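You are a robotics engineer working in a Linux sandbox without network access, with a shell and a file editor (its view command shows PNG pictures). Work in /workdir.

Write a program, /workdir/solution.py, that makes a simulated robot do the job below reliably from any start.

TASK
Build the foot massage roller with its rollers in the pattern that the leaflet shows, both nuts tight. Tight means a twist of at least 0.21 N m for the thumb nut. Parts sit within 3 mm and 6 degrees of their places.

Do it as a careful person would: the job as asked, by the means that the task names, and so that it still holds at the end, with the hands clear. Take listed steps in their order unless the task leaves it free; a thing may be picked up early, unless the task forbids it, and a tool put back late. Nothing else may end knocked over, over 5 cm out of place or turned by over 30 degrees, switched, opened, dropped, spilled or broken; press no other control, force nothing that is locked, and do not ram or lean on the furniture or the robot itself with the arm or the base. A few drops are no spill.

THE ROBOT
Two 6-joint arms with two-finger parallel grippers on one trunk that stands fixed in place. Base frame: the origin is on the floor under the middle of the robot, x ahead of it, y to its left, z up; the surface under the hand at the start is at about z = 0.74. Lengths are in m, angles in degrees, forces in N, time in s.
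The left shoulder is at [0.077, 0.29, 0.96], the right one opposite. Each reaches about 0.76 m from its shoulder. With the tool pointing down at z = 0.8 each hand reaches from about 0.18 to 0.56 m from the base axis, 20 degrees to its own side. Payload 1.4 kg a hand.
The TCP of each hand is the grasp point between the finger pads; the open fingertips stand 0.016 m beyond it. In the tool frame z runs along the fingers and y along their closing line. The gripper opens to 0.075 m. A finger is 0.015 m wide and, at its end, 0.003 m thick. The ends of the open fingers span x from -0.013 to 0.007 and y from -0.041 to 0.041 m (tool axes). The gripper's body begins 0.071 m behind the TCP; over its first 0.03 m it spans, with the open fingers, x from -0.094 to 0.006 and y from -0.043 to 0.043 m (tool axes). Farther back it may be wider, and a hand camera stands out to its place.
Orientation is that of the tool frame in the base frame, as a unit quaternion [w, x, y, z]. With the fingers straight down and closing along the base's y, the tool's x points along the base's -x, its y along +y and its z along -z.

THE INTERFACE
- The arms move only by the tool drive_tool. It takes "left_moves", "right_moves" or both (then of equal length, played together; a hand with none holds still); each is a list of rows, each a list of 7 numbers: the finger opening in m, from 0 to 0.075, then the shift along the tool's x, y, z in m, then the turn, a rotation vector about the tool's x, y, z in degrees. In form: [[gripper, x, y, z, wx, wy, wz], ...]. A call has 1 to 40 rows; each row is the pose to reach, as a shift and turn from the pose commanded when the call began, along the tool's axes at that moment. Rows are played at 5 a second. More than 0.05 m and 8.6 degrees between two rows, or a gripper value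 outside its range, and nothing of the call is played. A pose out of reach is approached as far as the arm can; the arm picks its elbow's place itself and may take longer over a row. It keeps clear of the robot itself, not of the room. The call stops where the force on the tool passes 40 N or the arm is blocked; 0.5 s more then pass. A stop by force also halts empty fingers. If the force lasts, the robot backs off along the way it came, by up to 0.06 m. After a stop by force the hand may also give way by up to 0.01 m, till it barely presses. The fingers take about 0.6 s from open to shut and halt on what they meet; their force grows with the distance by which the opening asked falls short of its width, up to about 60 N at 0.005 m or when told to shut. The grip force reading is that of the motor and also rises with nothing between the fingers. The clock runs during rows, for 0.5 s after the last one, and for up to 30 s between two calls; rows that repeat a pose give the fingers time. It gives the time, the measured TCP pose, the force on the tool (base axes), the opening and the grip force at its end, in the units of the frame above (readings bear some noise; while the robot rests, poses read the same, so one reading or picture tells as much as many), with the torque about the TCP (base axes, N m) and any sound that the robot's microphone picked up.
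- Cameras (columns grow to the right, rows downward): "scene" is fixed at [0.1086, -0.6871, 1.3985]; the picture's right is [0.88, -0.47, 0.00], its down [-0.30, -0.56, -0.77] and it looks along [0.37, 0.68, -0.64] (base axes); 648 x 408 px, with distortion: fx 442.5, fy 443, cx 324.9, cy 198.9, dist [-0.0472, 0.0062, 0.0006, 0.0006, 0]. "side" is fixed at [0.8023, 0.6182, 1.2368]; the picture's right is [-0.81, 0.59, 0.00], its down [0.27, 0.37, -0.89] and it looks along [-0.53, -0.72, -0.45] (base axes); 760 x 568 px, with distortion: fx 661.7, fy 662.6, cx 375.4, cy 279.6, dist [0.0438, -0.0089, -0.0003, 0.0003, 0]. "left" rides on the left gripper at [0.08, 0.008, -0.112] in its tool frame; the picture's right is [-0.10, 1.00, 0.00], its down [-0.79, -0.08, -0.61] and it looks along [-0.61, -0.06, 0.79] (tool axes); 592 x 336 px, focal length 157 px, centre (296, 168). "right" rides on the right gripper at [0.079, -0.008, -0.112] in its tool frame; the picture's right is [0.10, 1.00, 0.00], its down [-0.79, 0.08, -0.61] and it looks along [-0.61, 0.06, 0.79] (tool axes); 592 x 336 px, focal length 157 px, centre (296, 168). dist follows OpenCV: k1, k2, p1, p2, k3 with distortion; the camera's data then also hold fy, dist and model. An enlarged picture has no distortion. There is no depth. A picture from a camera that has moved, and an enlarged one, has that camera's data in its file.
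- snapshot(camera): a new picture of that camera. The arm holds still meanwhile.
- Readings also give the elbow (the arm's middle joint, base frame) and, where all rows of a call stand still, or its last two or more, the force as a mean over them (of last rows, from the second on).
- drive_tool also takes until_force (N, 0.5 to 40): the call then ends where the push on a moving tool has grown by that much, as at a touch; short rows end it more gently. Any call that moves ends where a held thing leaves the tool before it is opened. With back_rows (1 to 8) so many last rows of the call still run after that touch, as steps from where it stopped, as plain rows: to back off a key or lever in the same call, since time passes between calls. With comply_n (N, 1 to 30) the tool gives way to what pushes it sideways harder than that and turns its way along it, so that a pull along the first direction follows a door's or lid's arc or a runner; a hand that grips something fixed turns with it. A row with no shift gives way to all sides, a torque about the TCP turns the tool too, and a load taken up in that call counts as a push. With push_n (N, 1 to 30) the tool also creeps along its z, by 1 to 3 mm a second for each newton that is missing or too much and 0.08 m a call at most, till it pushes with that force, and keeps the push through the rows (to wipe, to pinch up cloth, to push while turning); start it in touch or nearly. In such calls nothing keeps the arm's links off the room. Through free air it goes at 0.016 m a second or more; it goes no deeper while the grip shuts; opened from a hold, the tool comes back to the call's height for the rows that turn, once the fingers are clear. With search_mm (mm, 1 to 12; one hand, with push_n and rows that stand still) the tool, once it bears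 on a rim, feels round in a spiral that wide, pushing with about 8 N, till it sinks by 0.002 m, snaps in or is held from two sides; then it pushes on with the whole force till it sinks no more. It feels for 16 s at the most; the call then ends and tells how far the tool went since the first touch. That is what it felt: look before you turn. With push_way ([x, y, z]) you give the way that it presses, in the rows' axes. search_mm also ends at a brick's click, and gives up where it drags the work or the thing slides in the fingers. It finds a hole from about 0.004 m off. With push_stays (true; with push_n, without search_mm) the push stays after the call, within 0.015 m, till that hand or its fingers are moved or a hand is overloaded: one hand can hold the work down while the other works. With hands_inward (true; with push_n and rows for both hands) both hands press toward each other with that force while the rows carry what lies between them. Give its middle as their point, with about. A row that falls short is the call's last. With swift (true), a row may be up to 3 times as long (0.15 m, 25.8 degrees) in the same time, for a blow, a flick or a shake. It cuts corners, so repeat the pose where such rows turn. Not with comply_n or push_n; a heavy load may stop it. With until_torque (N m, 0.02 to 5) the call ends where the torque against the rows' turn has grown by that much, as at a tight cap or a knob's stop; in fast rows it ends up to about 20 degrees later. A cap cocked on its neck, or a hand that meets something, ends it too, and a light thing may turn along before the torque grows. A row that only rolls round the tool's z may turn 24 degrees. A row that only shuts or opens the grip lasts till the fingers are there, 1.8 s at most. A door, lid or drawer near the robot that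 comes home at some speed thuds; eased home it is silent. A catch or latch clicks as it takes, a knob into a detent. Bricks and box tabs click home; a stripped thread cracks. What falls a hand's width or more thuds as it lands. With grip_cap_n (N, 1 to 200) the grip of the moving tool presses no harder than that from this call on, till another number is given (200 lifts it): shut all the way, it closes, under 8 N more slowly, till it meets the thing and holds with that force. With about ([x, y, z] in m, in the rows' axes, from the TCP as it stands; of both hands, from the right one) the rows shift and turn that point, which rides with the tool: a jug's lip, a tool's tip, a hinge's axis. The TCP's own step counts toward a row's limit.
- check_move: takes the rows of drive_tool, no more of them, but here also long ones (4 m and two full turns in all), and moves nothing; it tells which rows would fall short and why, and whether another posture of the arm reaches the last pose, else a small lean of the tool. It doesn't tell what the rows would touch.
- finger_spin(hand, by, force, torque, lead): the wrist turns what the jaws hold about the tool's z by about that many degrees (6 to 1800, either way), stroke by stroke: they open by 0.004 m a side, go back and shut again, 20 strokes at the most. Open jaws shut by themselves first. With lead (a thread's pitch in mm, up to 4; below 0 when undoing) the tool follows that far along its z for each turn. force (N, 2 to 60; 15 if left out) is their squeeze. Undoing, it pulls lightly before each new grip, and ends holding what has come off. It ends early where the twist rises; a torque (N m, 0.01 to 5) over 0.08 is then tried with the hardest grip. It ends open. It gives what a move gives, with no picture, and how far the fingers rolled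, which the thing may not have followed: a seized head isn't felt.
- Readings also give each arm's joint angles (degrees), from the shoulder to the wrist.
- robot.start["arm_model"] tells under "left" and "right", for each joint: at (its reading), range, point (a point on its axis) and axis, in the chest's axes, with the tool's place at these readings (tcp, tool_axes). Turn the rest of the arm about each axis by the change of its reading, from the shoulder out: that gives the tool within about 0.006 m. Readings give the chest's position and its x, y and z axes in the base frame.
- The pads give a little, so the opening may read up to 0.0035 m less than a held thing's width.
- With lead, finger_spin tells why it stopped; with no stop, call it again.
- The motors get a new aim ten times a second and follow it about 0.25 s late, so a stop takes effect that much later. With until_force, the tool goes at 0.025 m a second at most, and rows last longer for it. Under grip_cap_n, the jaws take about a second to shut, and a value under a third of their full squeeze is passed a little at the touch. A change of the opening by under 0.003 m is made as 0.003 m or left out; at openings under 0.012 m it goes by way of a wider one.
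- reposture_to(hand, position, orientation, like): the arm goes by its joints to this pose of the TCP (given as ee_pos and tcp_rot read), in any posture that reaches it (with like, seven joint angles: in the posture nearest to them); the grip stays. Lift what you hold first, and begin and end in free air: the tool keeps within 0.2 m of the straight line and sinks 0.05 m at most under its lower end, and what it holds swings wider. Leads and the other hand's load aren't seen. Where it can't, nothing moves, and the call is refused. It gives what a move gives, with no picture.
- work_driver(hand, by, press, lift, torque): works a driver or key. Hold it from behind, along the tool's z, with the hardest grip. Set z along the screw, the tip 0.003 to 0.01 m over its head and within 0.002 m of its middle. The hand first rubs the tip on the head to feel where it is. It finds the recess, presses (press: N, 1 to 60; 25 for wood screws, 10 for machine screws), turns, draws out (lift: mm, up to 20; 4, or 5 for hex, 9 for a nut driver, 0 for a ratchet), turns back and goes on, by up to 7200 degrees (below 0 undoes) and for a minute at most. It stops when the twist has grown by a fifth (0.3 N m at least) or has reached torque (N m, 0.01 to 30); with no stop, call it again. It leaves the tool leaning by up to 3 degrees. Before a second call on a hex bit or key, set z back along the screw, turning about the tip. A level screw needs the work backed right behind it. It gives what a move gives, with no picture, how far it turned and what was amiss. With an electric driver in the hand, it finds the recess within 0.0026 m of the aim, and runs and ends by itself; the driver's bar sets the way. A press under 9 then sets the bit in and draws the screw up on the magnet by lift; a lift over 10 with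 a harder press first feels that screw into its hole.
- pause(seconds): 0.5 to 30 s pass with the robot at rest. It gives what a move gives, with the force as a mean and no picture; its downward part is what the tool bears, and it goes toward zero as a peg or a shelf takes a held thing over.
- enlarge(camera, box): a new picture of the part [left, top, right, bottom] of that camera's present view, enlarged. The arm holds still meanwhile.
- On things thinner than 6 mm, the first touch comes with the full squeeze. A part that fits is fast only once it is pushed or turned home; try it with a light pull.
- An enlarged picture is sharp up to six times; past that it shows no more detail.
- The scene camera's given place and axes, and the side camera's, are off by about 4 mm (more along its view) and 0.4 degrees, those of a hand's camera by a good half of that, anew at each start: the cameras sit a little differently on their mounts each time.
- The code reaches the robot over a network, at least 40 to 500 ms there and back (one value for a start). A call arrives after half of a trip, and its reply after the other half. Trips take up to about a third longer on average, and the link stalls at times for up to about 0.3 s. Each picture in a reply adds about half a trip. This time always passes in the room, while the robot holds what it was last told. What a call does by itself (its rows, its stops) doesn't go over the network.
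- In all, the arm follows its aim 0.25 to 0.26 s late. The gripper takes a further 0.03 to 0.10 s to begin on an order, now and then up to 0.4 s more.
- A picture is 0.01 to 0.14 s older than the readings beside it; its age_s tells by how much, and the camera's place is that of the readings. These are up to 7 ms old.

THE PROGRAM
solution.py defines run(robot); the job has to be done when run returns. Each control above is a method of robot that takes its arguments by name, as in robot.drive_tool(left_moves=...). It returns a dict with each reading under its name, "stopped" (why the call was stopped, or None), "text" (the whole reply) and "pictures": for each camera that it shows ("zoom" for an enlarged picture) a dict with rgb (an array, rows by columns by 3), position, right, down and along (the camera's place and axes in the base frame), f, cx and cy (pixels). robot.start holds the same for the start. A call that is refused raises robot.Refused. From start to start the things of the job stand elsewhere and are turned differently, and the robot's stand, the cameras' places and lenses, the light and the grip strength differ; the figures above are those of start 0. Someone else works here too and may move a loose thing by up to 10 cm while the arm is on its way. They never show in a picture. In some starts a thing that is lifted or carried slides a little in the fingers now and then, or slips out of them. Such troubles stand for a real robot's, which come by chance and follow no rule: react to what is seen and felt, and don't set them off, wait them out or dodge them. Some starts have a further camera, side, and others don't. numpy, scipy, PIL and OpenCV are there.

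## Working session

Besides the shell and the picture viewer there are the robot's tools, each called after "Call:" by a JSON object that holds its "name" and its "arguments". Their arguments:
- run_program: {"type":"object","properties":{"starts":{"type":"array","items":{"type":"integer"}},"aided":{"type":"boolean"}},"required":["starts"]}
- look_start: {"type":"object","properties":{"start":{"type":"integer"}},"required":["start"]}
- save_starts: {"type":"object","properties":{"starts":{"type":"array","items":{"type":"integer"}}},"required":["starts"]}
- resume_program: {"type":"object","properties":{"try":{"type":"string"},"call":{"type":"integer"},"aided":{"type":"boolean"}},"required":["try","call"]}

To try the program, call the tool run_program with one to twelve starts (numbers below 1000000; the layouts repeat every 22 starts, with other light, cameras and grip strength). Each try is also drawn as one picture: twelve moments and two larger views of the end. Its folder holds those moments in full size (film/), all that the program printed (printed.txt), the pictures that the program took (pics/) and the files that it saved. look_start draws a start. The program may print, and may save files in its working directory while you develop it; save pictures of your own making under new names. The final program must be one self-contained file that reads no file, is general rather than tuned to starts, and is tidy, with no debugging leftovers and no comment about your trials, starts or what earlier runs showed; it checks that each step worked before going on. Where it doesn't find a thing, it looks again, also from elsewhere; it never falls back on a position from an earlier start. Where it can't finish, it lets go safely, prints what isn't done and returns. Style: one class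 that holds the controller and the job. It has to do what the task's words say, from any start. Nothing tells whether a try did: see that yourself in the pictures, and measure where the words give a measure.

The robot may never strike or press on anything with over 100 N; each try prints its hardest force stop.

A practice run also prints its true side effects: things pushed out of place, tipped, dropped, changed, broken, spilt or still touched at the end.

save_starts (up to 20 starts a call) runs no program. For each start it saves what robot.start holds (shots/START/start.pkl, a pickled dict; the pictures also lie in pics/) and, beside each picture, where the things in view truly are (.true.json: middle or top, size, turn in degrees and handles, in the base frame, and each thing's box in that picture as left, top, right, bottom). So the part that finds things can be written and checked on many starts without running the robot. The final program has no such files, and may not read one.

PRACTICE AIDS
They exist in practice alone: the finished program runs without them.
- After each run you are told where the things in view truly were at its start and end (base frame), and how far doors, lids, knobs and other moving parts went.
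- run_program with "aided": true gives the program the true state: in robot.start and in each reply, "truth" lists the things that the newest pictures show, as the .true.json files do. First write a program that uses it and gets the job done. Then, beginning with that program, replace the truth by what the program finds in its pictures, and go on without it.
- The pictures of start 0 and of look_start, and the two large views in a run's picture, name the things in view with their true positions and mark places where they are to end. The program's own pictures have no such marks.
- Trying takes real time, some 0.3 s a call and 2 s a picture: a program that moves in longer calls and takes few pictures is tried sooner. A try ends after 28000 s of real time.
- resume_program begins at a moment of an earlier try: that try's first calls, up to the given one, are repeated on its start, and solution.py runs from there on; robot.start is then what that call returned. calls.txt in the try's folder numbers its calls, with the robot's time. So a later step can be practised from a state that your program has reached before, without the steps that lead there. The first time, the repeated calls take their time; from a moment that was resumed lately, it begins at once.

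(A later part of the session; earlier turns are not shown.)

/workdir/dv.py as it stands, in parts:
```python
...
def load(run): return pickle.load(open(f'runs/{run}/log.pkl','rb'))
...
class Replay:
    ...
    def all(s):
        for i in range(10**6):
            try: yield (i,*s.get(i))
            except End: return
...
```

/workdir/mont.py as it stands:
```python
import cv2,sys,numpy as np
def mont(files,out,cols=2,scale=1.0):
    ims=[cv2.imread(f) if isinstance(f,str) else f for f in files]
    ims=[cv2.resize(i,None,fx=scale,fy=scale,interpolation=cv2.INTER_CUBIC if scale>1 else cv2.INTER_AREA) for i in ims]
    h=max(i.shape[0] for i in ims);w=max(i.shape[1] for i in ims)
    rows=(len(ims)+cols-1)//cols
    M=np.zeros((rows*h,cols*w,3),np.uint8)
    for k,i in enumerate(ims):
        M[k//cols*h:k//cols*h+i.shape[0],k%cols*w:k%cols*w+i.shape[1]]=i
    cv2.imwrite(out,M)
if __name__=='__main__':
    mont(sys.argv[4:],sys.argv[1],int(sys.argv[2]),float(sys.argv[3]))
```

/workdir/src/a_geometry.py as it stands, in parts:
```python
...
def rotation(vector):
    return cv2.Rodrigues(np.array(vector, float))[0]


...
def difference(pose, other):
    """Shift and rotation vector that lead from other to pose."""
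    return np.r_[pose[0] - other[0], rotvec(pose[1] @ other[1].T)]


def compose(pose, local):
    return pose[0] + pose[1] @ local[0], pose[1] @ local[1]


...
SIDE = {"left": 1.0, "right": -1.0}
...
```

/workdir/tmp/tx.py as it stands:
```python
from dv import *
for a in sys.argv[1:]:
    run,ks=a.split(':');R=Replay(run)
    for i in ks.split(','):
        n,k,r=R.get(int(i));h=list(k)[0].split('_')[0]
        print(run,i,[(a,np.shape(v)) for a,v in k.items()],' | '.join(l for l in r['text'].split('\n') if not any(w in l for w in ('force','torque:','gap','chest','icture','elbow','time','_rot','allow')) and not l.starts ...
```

```bash
cd /workdir && cat spy.py harness.py x3.py x4.py; cat tmp/dr.py tmp/pic.py
```

```text
def feel(b, arm, seat, *more):
    h = arm.hand
    note(b, *more, 'off', (arm.held.p - seat.p) * 1e3 if arm.held else '', 'lag', difference(b.tool(arm), b.aimed(arm)) * MM, b.reading[h + '_wrist_force'], b.opening(arm) * 1e3)
class B(RollerBuilder):
    def choose(b, seat, things):
        r = super().choose(seat, things)
        if things is not b.loose: return r
        if not r: note(b, 'NOTE nochoice'); return r
        thing, take, put = r
        note(b, 'choose', b.seats.index(seat) if seat in b.seats else 'S', thing.kind, 'up' if is_upright(thing) else 'LYING', (thing.p - b.frame.p), take.arm.hand, take.style, take.cost, put.cost, put.lift, round(heading(put.pose[1][:, 1]) - 90)); return r
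    def pick(b, thing, hold):
        p = pose_of(thing); b.score = 0
        try: super().pick(thing, hold)
        finally: note(b, 'pick', b.score, b.opening(hold.arm) * 1e3, difference(pose_of(hold.arm.taken[0]), p) * MM if hold.arm.held else '')
        mark(b, 'held')
    def measure_grip(b, arm, views):
        t = arm.held; p = pose_of(t); super().measure_grip(arm, views); b.views = views
        note(b, ' seen', [v.camera[:2] + '?' * (not v.trusted) for v in views], difference(pose_of(t), p) * MM, t.seen, t.support)
    def line_up(b, arm, seat, e):
        super().line_up(arm, seat, e)
        if seat.axle and seat.entry > .05: RollerBuilder.look_for_part(b, seat, b.views); note(b, ' empty', b.score, b.found.support); seat.part = None
    def settle(b, arm, pose, points, tol=.0012):
        n = b.robot.n; m = b.miss(arm, pose, points); super().settle(arm, pose, points, tol); note(b, ' settle', m * 1e3, b.robot.n - n, b.miss(arm, pose, points) * 1e3)
    def lower(b, arm, seat, lift, *a):
        n = b.robot.n; r = super().lower(arm, seat, lift, *a); feel(b, arm, seat, ' lower', lift * 1e3, r, 'pushed' * (b.robot.n - n - 1)); return r
    def look_for_part(b, seat, views):
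        super().look_for_part(seat, views); t = b.found
        note(b, 'part', seat.kind, bool(seat.part), b.score, t.support, t.seen, difference(pose_of(t), pose_of(seat)) * MM)
    def take_stock(b, views):
        r = super().take_stock(views); note(b, 'stock', r, len(b.loose), sum(not s.part for s in b.seats)); return r
    def twist(b, arm, seat, d):
        n = b.robot.n; r = super().twist(arm, seat, d); note(b, 'twist', d, b.robot.n - n, r); return r
    def plan_stroke(b, seat):
        r = super().plan_stroke(seat); note(b, 'stroke', r[0].hand, len(r[1]), round(math.degrees(math.acos(-r[1][0][1][2, 2])))); return r
    def report(b, e): note(b, 'SETBACK', e); mark(b, 'setback')
    def mount(b, seat): mark(b, b.seats.index(seat)); super().mount(seat)
    def feel_in(b, arm, seat):
        h = b.height(arm, seat); super().feel_in(arm, seat); note(b, 'NOTE search', h * 1e3, b.height(arm, seat) * 1e3)
    def register(b, view):
        b.S = []; p = view.p; v = super().register(view)
        if len(b.S) > 1: note(b, 'reg', v.camera, *b.S, norm(v.p - p) * 1e3)
        return v
    def matched(b, *a):
        r = super().matched(*a); b.S.append(r.support); return r
    def relax(b, arm):
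        p = b.tool(arm); f = b.reading[arm.hand + '_wrist_force']; super().relax(arm); note(b, 'NOTE relax', bool(b.reading['stopped']))
    def prepare(b):
        super().prepare(); note(b, 'NOTE', ''.join(s.kind[0] for s in b.seats[4:16]), (b.frame.p * 1e3).astype(int)[:2], len(b.stands))
    def breakaway(b, seat):
        arm, stroke = b.plan_stroke(seat); b.rest(b.other(arm)); arm.gap = NUT_GAP; pose = stroke[len(stroke) // 2]
        b.travel(arm, joints_for(arm.hand, raised(pose, seat.approach), arm.errors)); b.settle(arm, pose, pose[0][None]); b.squeeze(arm, 0); T = []
        for d in np.arange(1, 12): b.follow(arm, [orbited(pose, seat.p, d)]); T.append(round(-100 * b.reading[arm.hand + '_wrist_torque'][2]))
        note(b, 'NOTE undo', *T); b.squeeze(arm, NUT_GAP); b.glide(arm, raised(b.tool(arm), seat.approach))

import pickle, time, traceback, base64, zlib
np.set_printoptions(precision=2, suppress=True, linewidth=200)
MM = np.array([1e3] * 3 + [57.3] * 3)
STATE = None
class Logged:
    def __init__(s, robot):
        s._r = robot; s.Refused = robot.Refused; s.start = robot.start; s.log = [('start', {}, s.pack(robot.start))]; s.n = 0; s.truth = []
    def pack(s, r):
        r = {k: v for k, v in r.items() if k not in ('scene', 'side', 'left', 'right', 'zoom')}
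        r['pictures'] = {c: {**p, 'rgb': cv2.imencode('.png', p['rgb'], [cv2.IMWRITE_PNG_COMPRESSION, 1])[1]} for c, p in r.get('pictures', {}).items()}
        return r
    def add(s, *e):
        s.n += 1
        if s.n % 40 == 0: s.flush(s.n - 40); s.log = []
        s.log.append(e)
    def flush(s, i): pickle.dump(s.log, open('log%04d.pkl' % i, 'wb'))
    def __getattr__(s, name):
        def f(**k):
            try: r = getattr(s._r, name)(**k)
            except s.Refused as e:
                s.add(name, k, {'refused': str(e)}); raise
            s.truth = r.get('truth') or s.truth
            s.add(name, k, s.pack(r)); return r
        return f
STATES = {}; NOTES = []
def dumps(b):
    d = {k: v for k, v in vars(b).items() if k not in ('robot', 'reading', 'views')}
    d['lenses'] = {c: Record(f=l.f, centre=l.centre, size=l.size) for c, l in b.lenses.items()}
    d['stands'] = {c: Record(p=l.p, R=l.R, cov=l.cov) for c, l in b.stands.items()}
    return zlib.compress(pickle.dumps(d))
def mark(b, label=''):
    STATES[b.robot.n] = dumps(b); note(b, 'MARK', label)
def note(b, *a):
    NOTES.append(f"{b.robot.n} t{b.reading['time_s']:.0f} " + ' '.join(f'{x:.2f}' if isinstance(x, float) else str(x) for x in a))
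def restore(cls, robot, state=None):
    b = cls.__new__(cls); vars(b).update(pickle.loads(zlib.decompress(state or base64.b64decode(STATE)))); b.robot = robot; b.reading = robot.start
    if 'time_s' not in b.reading or 'left_ee_pos' not in b.reading: b.reading = robot.pause(seconds=.5)
    return b
def run(robot):
    r = Logged(robot); t = time.time()
    try: main(r)
    except Exception as e: print(repr(e)); NOTES.append(traceback.format_exc()[-900:])
    print('calls', r.n, 'real', round(time.time() - t), 'cpu', round(time.process_time()))
    r.flush(r.n // 40 * 40); pickle.dump(STATES, open('states.pkl', 'wb')); open('notes.txt', 'w').write('\n'.join(NOTES) + '\n')
def main(robot):
    import resource
    if round(robot.start['left_ee_pos'][0] * 1e4) % 3 == 0: robot.start['pictures'].pop('side', None)
    b = B(robot); b.build()
    note(b, 'NOTE rss', resource.getrusage(0).ru_maxrss // 1024)
    if b.seats and all(s.part for s in b.seats): mark(b, 'DONE')
def upgrade(b):
    b.table = b.furniture[0]
    for a in b.arms.values():
        if len(a.errors) == 27:
            keep = np.r_[0:12, 18:33]; e = np.zeros(33); c = np.diag(ERROR_SIGMA ** 2); e[keep] = a.errors; c[np.ix_(keep, keep)] = a.cov; a.errors, a.cov = e, c
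    for s in b.seats:
        if s.axle: s.p = np.r_[s.axle.p[:2], s.p[2]]; s.R = s.axle.R
def main(robot):
    b = restore(B, robot); upgrade(b)
    todo = [s for s in b.seats if not s.part]
    if todo[0].kind == 'rail':
        b.free_hands(); b.reseat_rollers(b.sweep()); todo = todo[:2]
    else: todo = todo[:2]
    for s in todo: b.mount(s)
    b.withdraw()
from dv import *
run=sys.argv[1];a,z=int(sys.argv[2]),int(sys.argv[3]);R=Replay(run)
def pose(r,h):
    w,*xyz=r[h+'_tcp_rot'];return np.array(r[h+'_ee_pos']),Rotation.from_quat([*xyz,w]).as_matrix()
C={h:pose(R.start,h) for h in SIDE};MM=np.array([1e3]*3+[57.3]*3)
for i,n,k,r in R.all():
    if n!='drive_tool' or 'refused' in r: continue
    h=list(k)[0].split('_')[0];row=np.array(k[h+'_moves'][-1])
    C[h]=compose(C[h],(row[1:4],rotation(np.radians(row[4:]))))
    d=difference(pose(r,h),C[h])*MM
    if r['stopped'] or 'out of reach' in r['text']: C[h]=pose(r,h)
    if a<=i<=z: print(i,h[0],len(k[h+'_moves']),round(row[0]*1e3),d,r[h+'_wrist_force'],r[h+'_wrist_torque'],(r['stopped'] or '')[:30],'OOR'*('out of reach' in r['text']),r[h+'_ee_pos'],r[h+'_joint angles'])
    if i>z: break
from dv import *
ims=[]
for a in sys.argv[1:]:
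    run,ks=a.split(':');R=Replay(run)
    for k in ks.split(','): ims.append(cv2.imdecode(R.get(int(k))[2]['pictures']['zoom']['rgb'],1)[...,::-1].copy())
sheet(ims,260,2 if len(ims)<=4 else 3)
```

```bash
cd /workdir && ./py tmp/dr.py 032_start46 728 752 | cut -c1-260; grep -n "" runs/032_start46/notes.txt | awk -F: '{print}' | sed -n '/ 7[2-5][0-9] /p' | cut -c1-220 | head -40
```

```text
732 r 4 0 [-2.72 -0.84 -5.41 -0.69  1.1  -0.07] [6.7, 5.0, 1.8] [-0.27, 0.13, 0.0]   [0.447, 0.1639, 0.9154] [42.1, 57.4, 0.0, 44.1, 42.5, 49.5, -43.7]
733 r 5 0 [-3.02 -0.84 -5.21 -0.72  1.06 -0.01] [4.5, 4.0, 0.0] [-0.05, 0.06, 0.05]   [0.4467, 0.1639, 0.9156] [42.1, 57.2, 0.0, 44.5, 42.3, 49.5, -43.7]
734 r 16 0 [ 3.24 10.05 20.47  4.14 -1.14  0.46] [-2.5, -4.4, 0.7] [0.17, 0.01, 0.11]   [0.4365, 0.1712, 0.9143] [57.8, 48.9, 0.0, 61.4, 26.2, 121.7, 32.1]
739 r 2 38 [ 4.24 10.15 21.87  4.32 -1.37  0.41] [0.7, 2.3, 0.5] [-0.06, -0.01, 0.02]  OOR [0.4375, 0.1713, 0.9157] [57.7, 48.8, 0.0, 61.4, 26.0, 121.7, 32.1]
740 r 2 38 [ -5.01  -6.73 -31.6   -0.63   0.5    0.2 ] [5.3, 7.7, 0.0] [0.0, -0.06, -0.01]   [0.4327, 0.1649, 0.9134] [57.8, 46.5, 0.0, 65.9, 23.6, 121.5, 32.1]
745 r 15 38 [ -1.47  -8.56 -18.69  -0.23  -0.39  -0.03] [4.4, 0.0, 2.3] [-0.02, 0.0, -0.01]   [0.3555, -0.2303, 0.987] [0.6, -17.2, 0.0, 125.0, 37.4, 57.2, -39.5]
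746 l 10 44 [-4.6   0.83  1.13 -0.51  0.4  -0.2 ] [-3.5, 1.7, -1.5] [0.01, 0.04, -0.02]   [0.4425, 0.164, 0.9343] [19.9, 19.8, 0.0, 91.8, 47.1, 90.7, -0.6]
751 l 10 44 [ 3.12  1.45 -1.1   0.59  0.15  0.12] [2.8, 1.4, 0.6] [0.08, 0.0, 0.04]   [0.3518, 0.3786, 0.9997] [-31.0, -4.0, 0.0, 108.3, 64.4, 46.5, -80.2]
752 l 12 44 [-3.64  2.2   1.89 -0.21  0.21 -0.12] [-4.2, 3.1, -2.0] [-0.05, 0.01, -0.02]   [0.4278, 0.0979, 0.974] [29.7, 23.0, 0.0, 78.3, 58.1, 94.9, 10.5]
```

```bash
cd /workdir && cat > tmp/oo.py <<'E'
from dv import *
import re,glob,os
def pose(r,h):
    w,*xyz=r[h+'_tcp_rot'];return np.array(r[h+'_ee_pos']),Rotation.from_quat([*xyz,w]).as_matrix()
MM=np.array([1e3]*3+[57.3]*3)
np.set_printoptions(precision=0,suppress=True,linewidth=200)
for run in sys.argv[1:]:
    R=Replay(run);L=[(i,k,{a:b for a,b in r.items() if a!='pictures'}) for i,n,k,r in R.all() if n=='drive_tool' and 'refused' not in r]
    pickle.dump((R.start['left_ee_pos'],R.start['left_tcp_rot'],R.start['right_ee_pos'],R.start['right_tcp_rot'],L),open('tmp/D%s.pkl'%run,'wb'))
E
./py tmp/oo.py $(ls runs | grep ^032) 2>&1 | tail -3
cat > tmp/o2.py <<'E'
from dv import *
import re,glob,os
def pose(r,h):
    w,*xyz=r[h+'_tcp_rot'];return np.array(r[h+'_ee_pos']),Rotation.from_quat([*xyz,w]).as_matrix()
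MM=np.array([1e3]*3+[57.3]*3)
np.set_printoptions(precision=0,suppress=True,linewidth=200)
for f in sorted(glob.glob('tmp/D032*.pkl')):
    a,b,c,d,L=pickle.load(open(f,'rb'));S=dict(left_ee_pos=a,left_tcp_rot=b,right_ee_pos=c,right_tcp_rot=d)
    for h in SIDE:
        M=[(i,k,r) for i,k,r in L if h+'_moves' in k]
        C=pose(S,h)
        def step(C,k): row=np.array(k[h+'_moves'][-1]);return compose(C,(row[1:4],rotation(np.radians(row[4:]))))
        for j,(i,k,r) in enumerate(M):
            C=step(C,k);P=pose(r,h)
            if 'out of reach' in r['text']:
                t=[l for l in r['text'].split('\n') if 'out of reach' in l][0]
                t=re.search(r'short by.{0,32}',t).group(0)
                H=[C,P,(C[0],P[1])];out=None
                for i2,k2,r2 in M[j+1:]:
                    H=[step(x,k2) for x in H]
                    if r2['stopped'] or 'out of reach' in r2['text']: break
                    if len(k2[h+'_moves'])>7 and k2[h+'_moves'][0][0]>0: out=i2,[(difference(pose(r2,h),x)*MM)[:3] for x in H];break
                print(f[-6:-4],h[0],i,len(k[h+'_moves']),round(k[h+'_moves'][0][0]*1e3),list(k)[1:],t,difference(P,C)*MM,*(out[1] if out else ''))
            if r['stopped'] or 'out of reach' in r['text']: C=P
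E
./py tmp/o2.py | cut -c1-200 | head -70; ./py tmp/tx.py 032_start46:739 | head -5
```

```text
46 l 1760 15 0 ['until_torque'] short by 0.001 m and 5.0 degrees) [-1.  1.  1.  1. -1. 30.]
46 l 1765 7 0 [] short by 0.003 m and 1.0 degrees) [ -7.   5. -18.   5.   1.   0.]
46 l 1770 3 0 [] short by 0.008 m and 2.0 degrees) [-1.  0. -5.  2. -0.  0.]
46 l 1771 2 0 [] short by 0.004 m and 2.0 degrees) [-1. -2. -4.  2.  0.  1.]
46 l 1772 2 0 [] short by 0.003 m and 1.0 degrees) [-1. -2. -3.  1.  0.  1.]
46 l 1773 2 0 [] short by 0.003 m and 1.0 degrees) [-1. -3. -2.  1.  0.  1.]
46 l 1774 2 0 [] short by 0.003 m and 1.0 degrees) [-1. -3. -2.  1.  0.  1.]
46 l 1775 2 0 [] short by 0.004 m and 1.0 degrees) [ 0. -4.  0.  0.  0.  1.]
46 l 1776 2 0 [] short by 0.005 m and 1.0 degrees) [ 0. -6.  1. -0.  0.  1.]
46 l 1777 2 0 [] short by 0.005 m and 1.0 degrees) [ 1. -5.  1. -0.  0.  1.]
46 l 1782 2 0 [] short by 0.003 m and 2.0 degrees) [ 1. -3.  0.  2. -1. -0.]
46 l 1783 2 0 [] short by 0.004 m and 2.0 degrees) [ 0. -3.  0.  2. -0.  0.]
46 l 1784 2 0 [] short by 0.003 m and 1.0 degrees) [-1. -4. -1.  2. -0.  0.]
46 l 1785 2 0 [] short by 0.004 m and 1.0 degrees) [-0. -5.  0.  1. -0.  1.]
46 l 1786 2 0 [] short by 0.005 m and 1.0 degrees) [ 0. -5.  1.  1.  0.  1.]
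46 l 1787 2 0 [] short by 0.005 m and 1.0 degrees) [ 0. -5.  1.  1.  0.  1.]
46 l 1788 2 0 [] short by 0.005 m and 1.0 degrees) [-0. -5.  1.  1.  0.  1.]
46 l 1789 2 0 [] short by 0.005 m and 1.0 degrees) [-0. -5.  1.  1.  0.  1.]
46 l 1804 2 0 [] short by 0.007 m and 1.0 degrees) [ 0. -4. -6. -0.  1.  1.]
46 l 1809 15 0 ['until_torque'] short by 0.007 m and 8.0 degrees) [ 54. -18.  23.  -1.  -0.  86.]
46 l 1832 15 0 ['until_torque'] short by 0.009 m and 6.0 degrees) [ 52. -20.  12.  -0.  -0.  85.]
46 l 1842 2 0 [] short by 0.007 m and 3.0 degrees) [-1. -4.  9.  3. -2. -1.]
46 l 1843 2 0 [] short by 0.007 m and 3.0 degrees) [-2. -3.  3.  3. -1. -0.]
46 l 1844 2 0 [] short by 0.005 m and 3.0 degrees) [-2. -3.  3.  3. -1. -0.]
46 l 1845 2 0 [] short by 0.004 m and 2.0 degrees) [-0. -3.  4.  2. -1.  0.]
46 l 1846 2 0 [] short by 0.004 m and 2.0 degrees) [-1. -4.  3.  2. -1.  0.]
46 l 1847 2 0 [] short by 0.005 m and 2.0 degrees) [-1. -4.  3.  2. -1.  0.]
46 l 1848 2 0 [] short by 0.004 m and 2.0 degrees) [-0. -4.  2.  1. -0.  1.]
46 l 1849 2 0 [] short by 0.007 m and 1.0 degrees) [ 1. -6.  4.  0. -0.  1.]
46 l 1855 2 0 [] short by 0.006 m and 1.0 degrees) [ -3.  -4. -16.  -0.   2.   1.]
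46 l 1857 2 0 [] short by 0.013 m and 2.0 degrees) [ 0. -5. 13. -1. -2.  1.]
46 l 1878 15 0 ['until_torque'] short by 0.006 m and 6.0 degrees) [ 56. -12.  23.   1.  -2.  86.]
46 l 1901 2 0 [] short by 0.003 m and 1.0 degrees) [ 0. -5. -1.  1. -1. -0.]
46 l 1902 2 0 [] short by 0.004 m and 1.0 degrees) [ 0. -3.  0.  1. -0.  0.]
46 l 1903 2 0 [] short by 0.006 m and 1.0 degrees) [ 3. -5. -8. -0.  1.  1.]
46 l 1905 2 0 [] short by 0.015 m and 3.0 degrees) [ 0. -3. 11.  0. -1.  1.]
46 l 1906 2 0 [] short by 0.006 m and 1.0 degrees) [-1. -3. 10.  0. -1.  1.]
46 l 1907 2 0 [] short by 0.006 m and 1.0 degrees) [ 0. -3. 11.  0. -1.  1.]
46 l 1912 2 0 [] short by 0.008 m and 4.0 degrees) [ 1. -2.  6.  4. -3. -0.]
46 l 1913 2 0 [] short by 0.005 m and 4.0 degrees) [ 2. -3.  5.  3. -2.  0.]
46 l 1914 2 0 [] short by 0.005 m and 3.0 degrees) [ 1. -3.  2.  3. -2.  1.]
46 l 1915 2 0 [] short by 0.004 m and 3.0 degrees) [-1. -4.  1.  2. -1.  1.]
46 l 1916 2 0 [] short by 0.004 m and 2.0 degrees) [-0. -4.  2.  2. -1.  1.]
46 l 1917 2 0 [] short by 0.005 m and 2.0 degrees) [-1. -4.  0.  2. -0.  1.]
46 l 1918 2 0 [] short by 0.005 m and 2.0 degrees) [-1. -4.  1.  1. -0.  1.]
46 l 1919 2 0 [] short by 0.004 m and 2.0 degrees) [-1. -4.  0.  1. -0.  1.]
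46 l 1927 15 0 ['until_torque'] short by 0.007 m and 5.0 degrees) [ 53. -18.  15.  -0.  -0.  85.]
46 l 1933 3 38 [] short by 0.01 m and 0.0 degrees) [ -2.  -1. -24.   0.   1.  -0.] [  4.  -3. -12.] [ 4. -2.  9.] [  2.  -3. -15.]
46 r 739 2 38 [] short by 0.0 m and 4.0 degrees) [ 4. 10. 22.  4. -1.  0.] [  3.  -7. -28.] [ -1.  -9. -19.] [3. 2. 3.]
46 r 864 15 0 ['until_torque'] short by 0.019 m and 7.0 degrees) [ 46.  72. -22.   1.   1.  38.]
46 r 890 12 0 [] short by 0.009 m and 3.0 degrees) [ -7. -11. -16.  -3.   1.   1.]
46 r 891 12 0 [] short by 0.004 m and 1.0 degrees) [ -5.  -9. -14.  -3.   1.   0.]
46 r 919 16 0 ['until_torque'] short by 0.016 m and 7.0 degrees) [ 88. 109.   3.   4.  -0.  80.]
46 r 924 28 0 [] short by 0.004 m and 1.0 degrees) [ -6.  -1. -61.  -0.   7.   0.]
46 r 929 14 0 [] short by 0.006 m and 1.0 degrees) [ -6.   1. -54.   1.   8.   0.]
46 r 930 14 0 [] short by 0.011 m and 1.0 degrees) [  1.   9. -40.   3.   6.   1.]
46 r 931 12 0 [] short by 0.004 m and 1.0 degrees) [  1.   4. -37.   1.   4.   1.]
46 r 932 12 0 [] short by 0.004 m and 1.0 degrees) [  3.   8. -18.   2.   2.   1.]
46 r 933 11 0 [] short by 0.004 m and 1.0 degrees) [  5.   8. -15.   2.   1.   1.]
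46 r 934 11 0 [] short by 0.003 m and 1.0 degrees) [  5.   8. -12.   2.   1.   2.]
46 r 935 11 0 [] short by 0.003 m and 2.0 degrees) [ 2.  0. -3.  1.  0.  1.]
46 r 936 12 0 [] short by 0.005 m and 0.0 degrees) [ 8.  7. 14.  3. -3.  1.]
46 r 974 16 0 ['until_torque'] short by 0.014 m and 7.0 degrees) [72. 68. -8.  3.  1. 75.]
46 r 979 38 0 [] short by 0.004 m and 1.0 degrees) [  0.  10. -95.   5.   9.   0.]
46 r 984 19 0 [] short by 0.009 m and 1.0 degrees) [  1.  17. -89.   6.   7.   0.]
46 r 985 19 0 [] short by 0.009 m and 1.0 degrees) [ -0.  15. -91.   6.   7.   0.]
46 r 986 19 0 [] short by 0.009 m and 1.0 degrees) [  0.  14. -92.   6.   7.   0.]
46 r 987 19 0 [] short by 0.009 m and 1.0 degrees) [  0.  16. -88.   6.   6.   0.]
46 r 988 19 0 [] short by 0.009 m and 1.0 degrees) [  1.  16. -88.   6.   6.   0.]
46 r 989 19 0 [] short by 0.009 m and 1.0 degrees) [  1.  17. -87.   6.   6.   1.]
032_start46 739 [('right_moves', (2, 7))] right_ee_pos: [0.4375, 0.1713, 0.9157] | right_joint angles: [57.7, 48.8, 0.0, 61.4, 26.0, 121.7, 32.1] | right hand out of reach, approached as far as the arm can: row 1 (row 1: the arm can't take that pose from this posture; short by 0.0 m and 4.0 degrees)Traceback (most recent call last):
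  File "/workdir/tmp/o2.py", line 23, in <module>
    print(f[-6:-4],h[0],i,len(k[h+'_moves']),round(k[h+'_moves'][0][0]*1e3),list(k)[1:],t,difference(P,C)*MM,*(out[1] if out else ''))
    ~~~~~^^^^^^^^^^^^^^^^^^^^^^^^^^^^^^^^^^^^^^^^^^^^^^^^^^^^^^^^^^^^^^^^^^^^^^^^^^^^^^^^^^^^^^^^^^^^^^^^^^^^^^^^^^^^^^^^^^^^^^^^^^^^^
BrokenPipeError: [Errno 32] Broken pipe
```

```bash
cd /workdir && ./py tmp/o2.py | grep -v '^46' | cut -c1-200 > tmp/o2.txt; wc -l tmp/o2.txt; head -60 tmp/o2.txt
```

```text
167 tmp/o2.txt
50 l 970 2 38 [] short by 0.0 m and 4.0 degrees) [12. -2. 16.  0. -4.  0.] [-0.  2.  1.] [-11.   3. -14.] [1. 2. 2.]
50 l 986 2 44 [] short by 0.0 m and 3.0 degrees) [-5.  4. -4.  1. -3.  0.] [-11.  -0. -12.] [-6. -4. -7.] [-11.  -0. -11.]
50 l 1026 2 44 [] short by 0.0 m and 3.0 degrees) [ 4. -1. 12.  0. -3.  0.] [-24. -13.   4.] [-28. -12.  -8.] [-24. -13.   4.]
50 l 1202 15 0 ['until_torque'] short by 0.003 m and 4.0 degrees) [ 59.   7.  23.  -4. -10.  39.]
50 l 1207 6 0 [] short by 0.005 m and 1.0 degrees) [18.  2. -4. -0. -6. -0.]
50 l 1212 4 0 [] short by 0.005 m and 5.0 degrees) [14.  2.  1. 13. -8.  1.]
50 l 1213 4 0 [] short by 0.003 m and 5.0 degrees) [14.  2.  0. 13. -8.  1.]
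50 l 1214 4 0 [] short by 0.003 m and 5.0 degrees) [10.  2. -3. 12. -7.  2.]
50 l 1215 4 0 [] short by 0.002 m and 4.0 degrees) [ 9.  2. -3. 11. -7.  1.]
50 l 1216 4 0 [] short by 0.002 m and 4.0 degrees) [ 9.  2. -3. 10. -7.  1.]
50 l 1217 3 0 [] short by 0.003 m and 6.0 degrees) [ 4.  3. -8.  9. -5.  2.]
50 l 1218 3 0 [] short by 0.002 m and 5.0 degrees) [  2.   2. -10.   8.  -5.   2.]
50 l 1219 3 0 [] short by 0.003 m and 5.0 degrees) [ 2.  2. -9.  8. -5.  2.]
50 l 1224 3 0 [] short by 0.003 m and 6.0 degrees) [ 4. -0. -8. 10. -6.  1.]
50 l 1225 3 0 [] short by 0.003 m and 6.0 degrees) [ 3. -1. -9.  9. -6.  1.]
50 l 1226 3 0 [] short by 0.002 m and 5.0 degrees) [ 2. -0. -9.  9. -6.  1.]
50 l 1227 3 0 [] short by 0.003 m and 5.0 degrees) [  1.  -1. -10.   8.  -6.   1.]
50 l 1228 3 0 [] short by 0.003 m and 5.0 degrees) [  0.  -1. -10.   7.  -5.   2.]
50 l 1229 3 0 [] short by 0.003 m and 5.0 degrees) [  0.  -1. -10.   7.  -5.   2.]
50 l 1230 3 0 [] short by 0.003 m and 5.0 degrees) [ -2.  -1. -11.   6.  -5.   2.]
50 l 1231 3 0 [] short by 0.004 m and 4.0 degrees) [ -4.  -2. -13.   6.  -4.   2.]
50 l 1236 4 0 [] short by 0.004 m and 2.0 degrees) [ -7.  -8. -15.   4.  -3.   0.]
50 l 1237 4 0 [] short by 0.004 m and 2.0 degrees) [ -7.  -8. -14.   4.  -3.   0.]
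50 l 1238 4 0 [] short by 0.004 m and 2.0 degrees) [ -8.  -8. -15.   3.  -3.   0.]
50 l 1239 4 0 [] short by 0.004 m and 2.0 degrees) [ -7.  -9. -14.   3.  -3.   0.]
50 l 1240 4 0 [] short by 0.004 m and 2.0 degrees) [ -8.  -9. -14.   3.  -3.   1.]
50 l 1241 4 0 [] short by 0.004 m and 2.0 degrees) [ -8.  -9. -14.   2.  -3.   1.]
50 l 1242 4 0 [] short by 0.004 m and 2.0 degrees) [ -8.  -9. -14.   2.  -2.   1.]
50 l 1243 4 0 [] short by 0.004 m and 2.0 degrees) [ -8.  -9. -14.   2.  -2.   1.]
50 l 1248 4 0 [] short by 0.007 m and 1.0 degrees) [-11. -20. -13.   2.  -2.   0.]
50 l 1249 4 0 [] short by 0.007 m and 1.0 degrees) [-11. -20. -12.   1.  -2.   0.]
50 l 1250 4 0 [] short by 0.008 m and 1.0 degrees) [-10. -23. -10.   0.  -2.   1.]
50 l 1251 4 0 [] short by 0.008 m and 1.0 degrees) [ -9. -22. -11.  -0.  -2.   1.]
50 l 1252 4 0 [] short by 0.008 m and 1.0 degrees) [ -9. -21. -10.  -0.  -2.   1.]
50 l 1253 4 0 [] short by 0.008 m and 1.0 degrees) [ -9. -20. -11.  -0.  -2.   1.]
50 l 1254 4 0 [] short by 0.008 m and 1.0 degrees) [-10. -21. -11.  -0.  -1.   1.]
50 l 1255 4 0 [] short by 0.008 m and 1.0 degrees) [-10. -19. -12.  -0.  -1.   2.]
50 l 1257 16 0 ['until_torque'] short by 0.018 m and 4.0 degrees) [100.   1.  45.  -5.  -4.  88.]
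50 l 1262 9 0 [] short by 0.007 m and 1.0 degrees) [-13. -27. -23.  -1.  -0.   1.]
50 l 1267 6 0 [] short by 0.006 m and 1.0 degrees) [-12. -29. -20.  -0.  -2.   1.]
50 l 1268 5 0 [] short by 0.008 m and 1.0 degrees) [-11. -27. -21.   0.  -2.   1.]
50 l 1269 5 0 [] short by 0.008 m and 1.0 degrees) [-12. -26. -22.   0.  -1.   1.]
50 l 1270 5 0 [] short by 0.007 m and 1.0 degrees) [-12. -24. -22.   0.  -1.   1.]
50 l 1271 5 0 [] short by 0.007 m and 1.0 degrees) [-12. -23. -22.   0.  -1.   1.]
50 l 1272 5 0 [] short by 0.007 m and 1.0 degrees) [-12. -21. -25.   1.  -1.   1.]
50 l 1273 5 0 [] short by 0.006 m and 1.0 degrees) [-13. -17. -27.   2.  -1.   1.]
50 l 1274 5 0 [] short by 0.006 m and 1.0 degrees) [-13. -17. -27.   2.  -1.   1.]
50 l 1279 6 0 [] short by 0.005 m and 1.0 degrees) [-14. -17. -29.  -1.  -1.   1.]
50 l 1280 6 0 [] short by 0.005 m and 1.0 degrees) [-14. -15. -30.  -0.  -1.   1.]
50 l 1281 6 0 [] short by 0.005 m and 1.0 degrees) [-16. -15. -31.  -0.  -1.   1.]
50 l 1282 6 0 [] short by 0.005 m and 1.0 degrees) [-15. -14. -31.  -0.  -1.   1.]
50 l 1283 6 0 [] short by 0.004 m and 1.0 degrees) [-16. -13. -32.   0.  -0.   1.]
50 l 1284 6 0 [] short by 0.004 m and 1.0 degrees) [-16. -11. -33.   1.  -0.   1.]
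50 l 1285 6 0 [] short by 0.004 m and 1.0 degrees) [-17. -11. -33.   1.  -0.   1.]
50 l 1286 6 0 [] short by 0.004 m and 1.0 degrees) [-17. -10. -33.   1.   0.   1.]
50 l 1291 6 0 [] short by 0.004 m and 1.0 degrees) [-14. -11. -30.  -1.   1.   1.]
50 l 1292 6 0 [] short by 0.004 m and 1.0 degrees) [-14. -10. -31.  -0.   0.   1.]
50 l 1293 6 0 [] short by 0.003 m and 1.0 degrees) [-14.  -6. -33.   1.   1.   0.]
50 l 1294 6 0 [] short by 0.003 m and 1.0 degrees) [-14.  -6. -33.   1.   1.   0.]
50 l 1295 6 0 [] short by 0.003 m and 1.0 degrees) [-14.  -5. -33.   1.   1.   0.]
```

```bash
cd /workdir && grep -v '^50' tmp/o2.txt | head -40; ./py tmp/dr.py 032_start50 964 1050 | cut -c1-170
```

```text
53 r 1077 2 44 [] short by 0.0 m and 3.0 degrees) [ 1. -1. -6.  0.  1.  4.] [ 20. -12.   4.] [2. 1. 6.] [ 3. -0. -0.]
54 r 908 2 38 [] short by 0.0 m and 3.0 degrees) [ 4.  3. 10.  2. -1.  1.] [ -5.  -2. -13.] [ -8.  -5. -23.] [ -4.  -1. -13.]
56 r 980 2 44 [] short by 0.0 m and 4.0 degrees) [-1. -1.  4.  0. -0.  4.] [24. -2.  6.] [ 5. -2.  4.] [ 4. -2.  8.]
64 r 903 2 38 [] short by 0.0 m and 3.0 degrees) [ 7.  3. 15.  2. -3.  1.] [-3.  0. -5.] [ -9.  -2. -20.] [-2.  1. -5.]
964 l 5 0 [ 3.18  0.58 12.53  0.23 -1.46 -0.13] [1.4, -1.1, 7.1] [0.17, 0.33, -0.04]   [0.4959, 0.1545, 0.9226] [24.2, 25.3, 0.0, 89.9, 38.8, 116.8, 47.5]
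965 l 15 0 [11.34 -1.06 14.55  0.23 -3.87  0.36] [-4.5, 0.0, 1.6] [-0.04, -0.19, 0.06]   [0.499, 0.164, 0.9195] [13.6, 24.2, 0.0, 91.9, 35.4, 70.7, -38.1]
970 l 2 38 [11.94 -1.66 15.75  0.22 -4.11  0.41] [1.2, 0.8, 0.6] [0.02, 0.02, -0.02]  OOR [0.4996, 0.1634, 0.9207] [13.6, 24.1, 0.0, 91.9, 35.3, 70.8, -38.1]
971 l 2 38 [-10.53   2.34 -24.43   0.3    0.98  -0.01] [3.5, -1.3, 0.8] [0.01, 0.1, 0.04]   [0.4901, 0.1655, 0.925] [13.7, 21.8, 0.0, 94.2, 35.3, 70.9, -38.1]
976 l 8 44 [-11.04   3.28 -14.19  -0.82  -0.37  -0.25] [-2.3, 2.4, -0.7] [-0.02, -0.05, -0.04]   [0.4862, 0.1611, 0.9219] [18.7, 26.5, 0.0, 85.9, 42.7, 92.2, 1.6]
977 l 3 44 [-11.71   3.08 -12.97  -0.63  -0.61  -0.17] [-4.1, 2.6, -1.9] [-0.05, -0.07, -0.07]   [0.4966, 0.1575, 0.9383] [19.1, 28.7, 0.0, 79.0, 47.6, 93.2, 1.9]
982 l 3 44 [-11.68   3.19 -11.1   -0.26  -0.47   0.25] [-3.6, 1.0, -0.3] [0.0, 0.01, 0.0]   [0.4936, 0.1585, 0.9109] [19.0, 30.2, 0.0, 82.6, 43.9, 93.0, 1.8]
983 l 14 44 [-11.46   3.03 -14.    -0.79  -0.33  -0.14] [-8.4, 5.1, -1.7] [-0.09, -0.05, -0.1]   [0.5001, 0.1498, 0.9133] [21.8, 42.6, 0.0, 60.5, 74.3, 112.8, 92.9]
984 l 2 0 [-10.36   2.83 -13.6   -0.61  -0.2   -0.1 ] [-0.3, 0.4, -0.4] [-0.09, -0.04, -0.03]   [0.5012, 0.1496, 0.9137] [21.8, 43.1, 0.0, 59.6, 74.8, 112.9, 92.9]
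985 l 23 0 [-5.29  4.12 -5.35  0.6  -2.61  0.44] [-6.2, 1.9, 1.4] [0.02, -0.21, 0.07]   [0.5039, 0.1631, 0.9115] [16.4, 39.9, 0.0, 65.2, 67.7, 73.4, -80.0]
986 l 2 44 [-4.79  4.42 -4.15  0.68 -2.72  0.3 ] [-2.8, -0.2, -1.0] [0.01, -0.04, -0.01]  OOR [0.5044, 0.1634, 0.9127] [16.4, 39.9, 0.0, 65.1, 67.8, 73.5, -80.0]
991 l 24 44 [-5.9  -4.45 -7.03 -1.17 -0.68 -0.29] [-4.3, 2.2, -0.4] [-0.05, 0.0, -0.03]   [0.4948, 0.1466, 0.9046] [22.1, 40.3, 0.0, 66.3, 69.7, 111.9, 93.0]
992 l 3 44 [-6.33 -5.38 -6.8  -1.21 -0.85  0.1 ] [-4.3, 1.6, 0.0] [-0.08, -0.05, 0.02]   [0.495, 0.1489, 0.9048] [21.8, 40.3, 0.0, 66.3, 69.8, 111.9, 93.0]
993 l 3 44 [-5.7  -6.7  -5.59 -1.29 -0.96  0.02] [0.5, 0.5, 0.8] [-0.09, 0.0, -0.03]   [0.4959, 0.1489, 0.9048] [21.8, 40.6, 0.0, 65.9, 70.1, 112.0, 92.9]
994 l 3 44 [-5.84 -7.05 -4.94 -1.36 -1.1   0.03] [-4.6, 1.6, 0.9] [-0.04, -0.04, 0.01]   [0.4959, 0.1498, 0.9043] [21.7, 40.6, 0.0, 65.9, 70.1, 112.1, 92.8]
995 l 3 44 [-5.72 -7.92 -4.63 -1.52 -1.27 -0.1 ] [-3.1, 0.7, 1.4] [-0.05, -0.01, 0.0]   [0.4962, 0.15, 0.9043] [21.7, 40.5, 0.0, 66.0, 69.9, 112.1, 92.7]
996 l 3 44 [-5.88 -8.72 -4.36 -1.54 -1.42 -0.22] [-3.9, 1.5, 1.2] [-0.03, 0.0, -0.01]   [0.4962, 0.1501, 0.9043] [21.7, 40.4, 0.0, 66.2, 69.7, 112.1, 92.6]
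997 l 3 44 [-6.23 -8.97 -4.25 -1.35 -1.26 -0.44] [-6.4, 1.8, 1.3] [-0.06, -0.05, 0.0]   [0.496, 0.1503, 0.9041] [21.7, 40.6, 0.0, 65.9, 70.1, 112.2, 92.6]
998 l 3 44 [-5.07 -7.81 -3.62 -0.8  -1.39 -0.49] [-2.5, -0.6, 2.2] [0.01, 0.02, -0.01]   [0.4967, 0.1505, 0.9042] [21.6, 41.1, 0.0, 65.0, 70.7, 112.1, 92.6]
999 l 3 44 [-6.32 -9.45 -3.79 -1.42 -1.4  -0.58] [-4.0, 0.5, 1.5] [-0.04, -0.04, -0.03]   [0.4962, 0.151, 0.904] [21.6, 40.7, 0.0, 65.7, 70.2, 112.2, 92.6]
1000 l 2 0 [ -3.52 -10.25  -2.79  -1.45  -1.59  -0.45] [2.7, -2.0, 3.1] [-0.06, 0.14, -0.01]   [0.499, 0.1502, 0.905] [21.6, 41.2, 0.0, 64.7, 70.5, 112.2, 92.6]
1001 l 23 0 [-1.67 -5.16 10.62 -2.59 -4.2  50.06] [3.6, -1.2, 3.1] [0.13, -0.01, -0.02] stopped in row 18 (left hand):  [0.4972, 0.1648, 0.9077] [17.0, 31.0, 0.0, 81.9, 4
1002 l 2 0 [-0.79 -0.56  4.34  0.17 -1.18  0.67] [-3.8, -0.4, 1.3] [0.08, -0.14, 0.09]   [0.497, 0.1655, 0.9065] [16.9, 31.1, 0.0, 81.9, 46.0, 81.5, -31.6]
1003 l 2 0 [-0.91 -0.59  4.48  0.08 -1.2   1.08] [-3.2, -0.6, -0.4] [0.08, -0.07, 0.08]   [0.4973, 0.1657, 0.9065] [16.8, 31.3, 0.0, 81.4, 46.7, 80.8, -34.2]
1004 l 2 0 [-1.34 -0.41  4.32  0.05 -1.28  1.  ] [-3.6, 0.0, -1.3] [0.16, -0.05, 0.13]   [0.4973, 0.1661, 0.9062] [16.7, 31.5, 0.0, 81.3, 47.2, 80.0, -37.3]
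1005 l 2 0 [-0.68 -0.4   4.28  0.29 -1.13  0.91] [-5.3, 0.4, 0.6] [0.17, -0.08, 0.12]   [0.4984, 0.1663, 0.906] [16.6, 32.2, 0.0, 79.9, 48.7, 79.2, -40.5]
1006 l 2 0 [-0.93 -0.46  4.24  0.2  -1.2   1.12] [-4.0, 1.1, 0.7] [0.04, -0.04, 0.15]   [0.4986, 0.1664, 0.9058] [16.5, 32.5, 0.0, 79.6, 49.4, 78.5, -43.4]
1007 l 2 0 [-0.88 -0.    4.11  0.22 -0.98  0.98] [-7.2, 0.4, -0.4] [-0.01, -0.13, 0.14]   [0.4991, 0.167, 0.9055] [16.4, 33.2, 0.0, 78.4, 50.9, 77.7, -46.6]
1008 l 2 0 [-0.95  0.38  4.39  0.4  -1.11  1.11] [-4.7, -0.6, -0.4] [0.1, -0.12, 0.13]   [0.4994, 0.1672, 0.9056] [16.3, 33.5, 0.0, 77.8, 51.9, 77.1, -49.7]
1009 l 2 0 [-1.1   0.09  4.27  0.26 -1.18  1.42] [-5.1, 0.4, 0.0] [0.08, -0.12, 0.13]   [0.4998, 0.1673, 0.9053] [16.2, 33.8, 0.0, 77.2, 52.7, 76.6, -52.4]
1010 l 2 0 [-0.86 -0.18  4.66  0.39 -1.1   1.02] [-3.9, 0.1, -0.9] [0.0, -0.09, 0.11]   [0.5005, 0.1671, 0.9055] [16.1, 34.6, 0.0, 75.9, 54.5, 75.9, -56.0]
1011 l 2 0 [-0.92 -0.02  4.65  0.31 -1.1   1.29] [-4.5, 0.7, -1.1] [0.07, -0.03, 0.11]   [0.5009, 0.1673, 0.9053] [16.1, 35.0, 0.0, 75.2, 55.5, 75.4, -58.8]
1012 l 2 0 [-0.88  0.07  4.55  0.39 -1.13  1.35] [-5.1, 1.0, -1.4] [0.03, -0.11, 0.09]   [0.5014, 0.1674, 0.905] [16.0, 35.5, 0.0, 74.4, 56.7, 75.0, -62.0]
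1013 l 2 0 [-0.94  0.18  4.56  0.49 -1.22  1.08] [-4.5, 1.3, -0.1] [0.04, -0.12, 0.12]   [0.5018, 0.1675, 0.9048] [15.9, 36.1, 0.0, 73.4, 58.1, 74.5, -65.4]
1014 l 2 0 [-0.26  0.64  4.86  0.29 -0.98  1.43] [-3.5, -0.2, 1.8] [0.1, -0.08, 0.13]   [0.5029, 0.1678, 0.9049] [15.8, 37.0, 0.0, 71.8, 59.9, 74.0, -68.3]
1015 l 2 0 [-0.4   2.33  4.58  0.34 -1.09  1.57] [-4.5, 2.1, 0.1] [0.01, -0.12, 0.16]   [0.5021, 0.1658, 0.9044] [16.1, 37.4, 0.0, 71.2, 61.1, 73.7, -71.6]
1016 l 2 44 [-0.2   2.53  0.98  0.46 -0.65  0.76] [-4.3, 1.2, -0.8] [0.07, -0.02, 0.07]   [0.5023, 0.166, 0.9008] [16.0, 38.1, 0.0, 70.9, 61.4, 73.4, -72.4]
1021 l 22 44 [-0.75  1.15  1.74 -0.9  -0.51  0.31] [-5.0, 2.4, -1.6] [-0.06, -0.04, -0.04]   [0.4997, 0.1513, 0.9106] [21.4, 41.6, 0.0, 62.7, 72.4, 112.1, 93.0]
1022 l 2 44 [-0.18  1.13  1.99 -0.17 -0.81  0.58] [-2.3, 1.7, -0.6] [0.04, -0.05, 0.0]   [0.4997, 0.1519, 0.9105] [21.3, 41.8, 0.0, 62.4, 72.7, 112.1, 92.6]
1023 l 2 44 [ -1.19   3.24 -12.24   0.44   0.94   0.7 ] [3.4, -1.1, -1.4] [0.03, -0.01, 0.0]   [0.4998, 0.1512, 0.9126] [21.4, 41.8, 0.0, 62.0, 73.0, 112.1, 92.5]
1024 l 2 0 [ -2.29   3.44 -10.94   0.44   0.94   0.7 ] [-0.8, 0.5, -0.1] [-0.01, -0.05, 0.04]   [0.4987, 0.1514, 0.9139] [21.4, 41.3, 0.0, 62.5, 72.9, 112.1, 92.5]
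1025 l 22 0 [ 3.51 -0.4  10.52  0.14 -2.63  0.26] [-5.3, 1.6, 0.8] [-0.04, -0.17, 0.05]   [0.5025, 0.1633, 0.9104] [16.0, 39.1, 0.0, 67.0, 66.5, 72.1, -80.5]
1026 l 2 44 [ 3.91 -1.2  11.92  0.13 -2.82  0.13] [-0.1, -0.4, 0.5] [-0.01, 0.02, 0.02]  OOR [0.5029, 0.1625, 0.9118] [16.1, 39.0, 0.0, 66.8, 66.6, 72.2, -80.4]
1031 l 23 44 [-28.23 -11.63  -8.26  -2.81   4.47  -2.63] [-7.3, 0.0, 1.6] [-0.01, 0.01, -0.09]   [0.4722, 0.1386, 0.9005] [22.8, 40.1, 0.0, 67.2, 72.8, 108.4, 91.4]
1032 l 5 44 [-31.91 -13.34 -15.16  -2.18   5.29  -2.48] [-7.9, -1.0, -0.2] [-0.02, 0.06, -0.07]   [0.4702, 0.1419, 0.8936] [22.7, 40.6, 0.0, 68.0, 72.6, 108.8, 92.1]
1033 l 5 44 [-33.64 -11.04 -17.6   -1.54   5.88  -2.36] [-9.3, 0.1, -0.9] [-0.06, 0.11, -0.08]   [0.4689, 0.1453, 0.8909] [22.4, 41.0, 0.0, 68.0, 73.1, 109.2, 92.2]
1034 l 5 44 [-40.07  -8.57 -20.59  -0.77   7.65  -2.36] [-8.9, 0.2, -2.4] [-0.04, 0.09, -0.02]   [0.469, 0.1463, 0.8881] [22.4, 41.5, 0.0, 67.8, 73.4, 109.5, 92.4]
1035 l 5 44 [-40.08  -7.99 -19.39  -0.61   7.52  -2.25] [-8.1, -1.0, -1.1] [-0.02, 0.06, -0.07]   [0.4701, 0.1475, 0.8894] [22.3, 41.4, 0.0, 67.7, 73.3, 109.7, 92.6]
1036 l 5 44 [-39.65  -7.42 -18.48  -0.54   7.83  -2.35] [-6.0, -2.3, 1.0] [0.09, 0.0, 0.01]   [0.4713, 0.1488, 0.8901] [22.2, 41.8, 0.0, 66.8, 74.0, 109.9, 92.1]
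1037 l 5 44 [-41.2   -7.01 -33.66  -0.01   8.97  -2.43] [-4.8, -1.2, -1.9] [-0.02, 0.07, -0.02]   [0.4722, 0.1492, 0.8922] [22.1, 40.7, 0.0, 68.1, 72.7, 109.9, 92.4]
1038 l 5 44 [-34.2   -9.36 -16.84  -0.93   6.53  -2.2 ] [-4.2, -2.2, 0.8] [-0.01, 0.05, -0.03]   [0.4728, 0.1504, 0.8927] [22.0, 41.8, 0.0, 66.3, 74.4, 110.1, 92.6]
1039 l 5 44 [-41.03  -6.96 -35.13   0.01   9.03  -2.18] [-4.1, -2.7, -0.6] [-0.06, 0.11, -0.01]   [0.4728, 0.1511, 0.8919] [21.9, 40.8, 0.0, 68.0, 72.8, 110.1, 92.3]
1040 l 2 0 [-15.33  -0.96 -24.83  -0.29   3.15  -0.46] [-2.5, -0.3, -1.4] [-0.08, -0.04, 0.02]   [0.4985, 0.1571, 0.9022] [20.7, 40.4, 0.0, 66.7, 69.3, 111.9, 92.9]
1041 l 2 12 [-21.13   1.44 -24.93   0.18   4.54  -0.65] [0.8, -1.5, 0.6] [-0.08, 0.01, -0.01]   [0.4927, 0.1595, 0.9021] [20.7, 40.3, 0.0, 66.8, 70.6, 112.0, 92.7]
1042 l 22 12 [ -5.28   0.98 -15.76   0.17   1.07   0.3 ] [2.2, 1.2, 1.3] [-0.02, 0.07, 0.04]   [0.3479, 0.3799, 0.9876] [-30.8, -6.3, 0.0, 112.9, 59.4, 48.2, -76.9]
1043 l 3 12 [ -7.07   2.32 -15.24   0.43   0.1    0.26] [-0.5, -1.8, -0.9] [0.05, 0.0, 0.04]   [0.3502, 0.3774, 1.0037] [-30.6, -6.2, 0.0, 109.5, 62.8, 47.2, -78.2]
1044 l 12 12 [-7.63  1.91 -9.57 -0.56 -0.07 -0.31] [-2.9, 2.7, -0.9] [-0.02, 0.01, -0.06]   [0.4773, 0.0879, 0.9854] [27.9, 30.5, 0.0, 65.6, 58.5, 95.7, 10.9]
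1046 l 9 12 [ -5.5    0.99 -18.86   0.53   0.66   0.24] [3.2, -2.1, 0.8] [0.06, 0.02, 0.07]   [0.4428, 0.171, 0.9747] [18.3, 17.8, 0.0, 85.4, 57.1, 79.4, -41.6]
1048 l 12 12 [ -5.29   1.28 -12.18  -0.49  -0.45   0.09] [-1.8, 0.9, -1.4] [-0.07, 0.04, 0.02]   [0.3818, 0.1309, 0.9742] [26.0, 23.4, 0.0, 76.7, 73.5, 92.4, 24.6]
1050 l 7 12 [ -5.85   0.49 -16.26   0.32   0.73   0.13] [3.3, -0.7, 0.6] [0.01, 0.06, 0.03]   [0.3631, 0.2778, 0.9695] [2.5, 11.4, 0.0, 93.8, 70.0, 92.4, 21.1]
```

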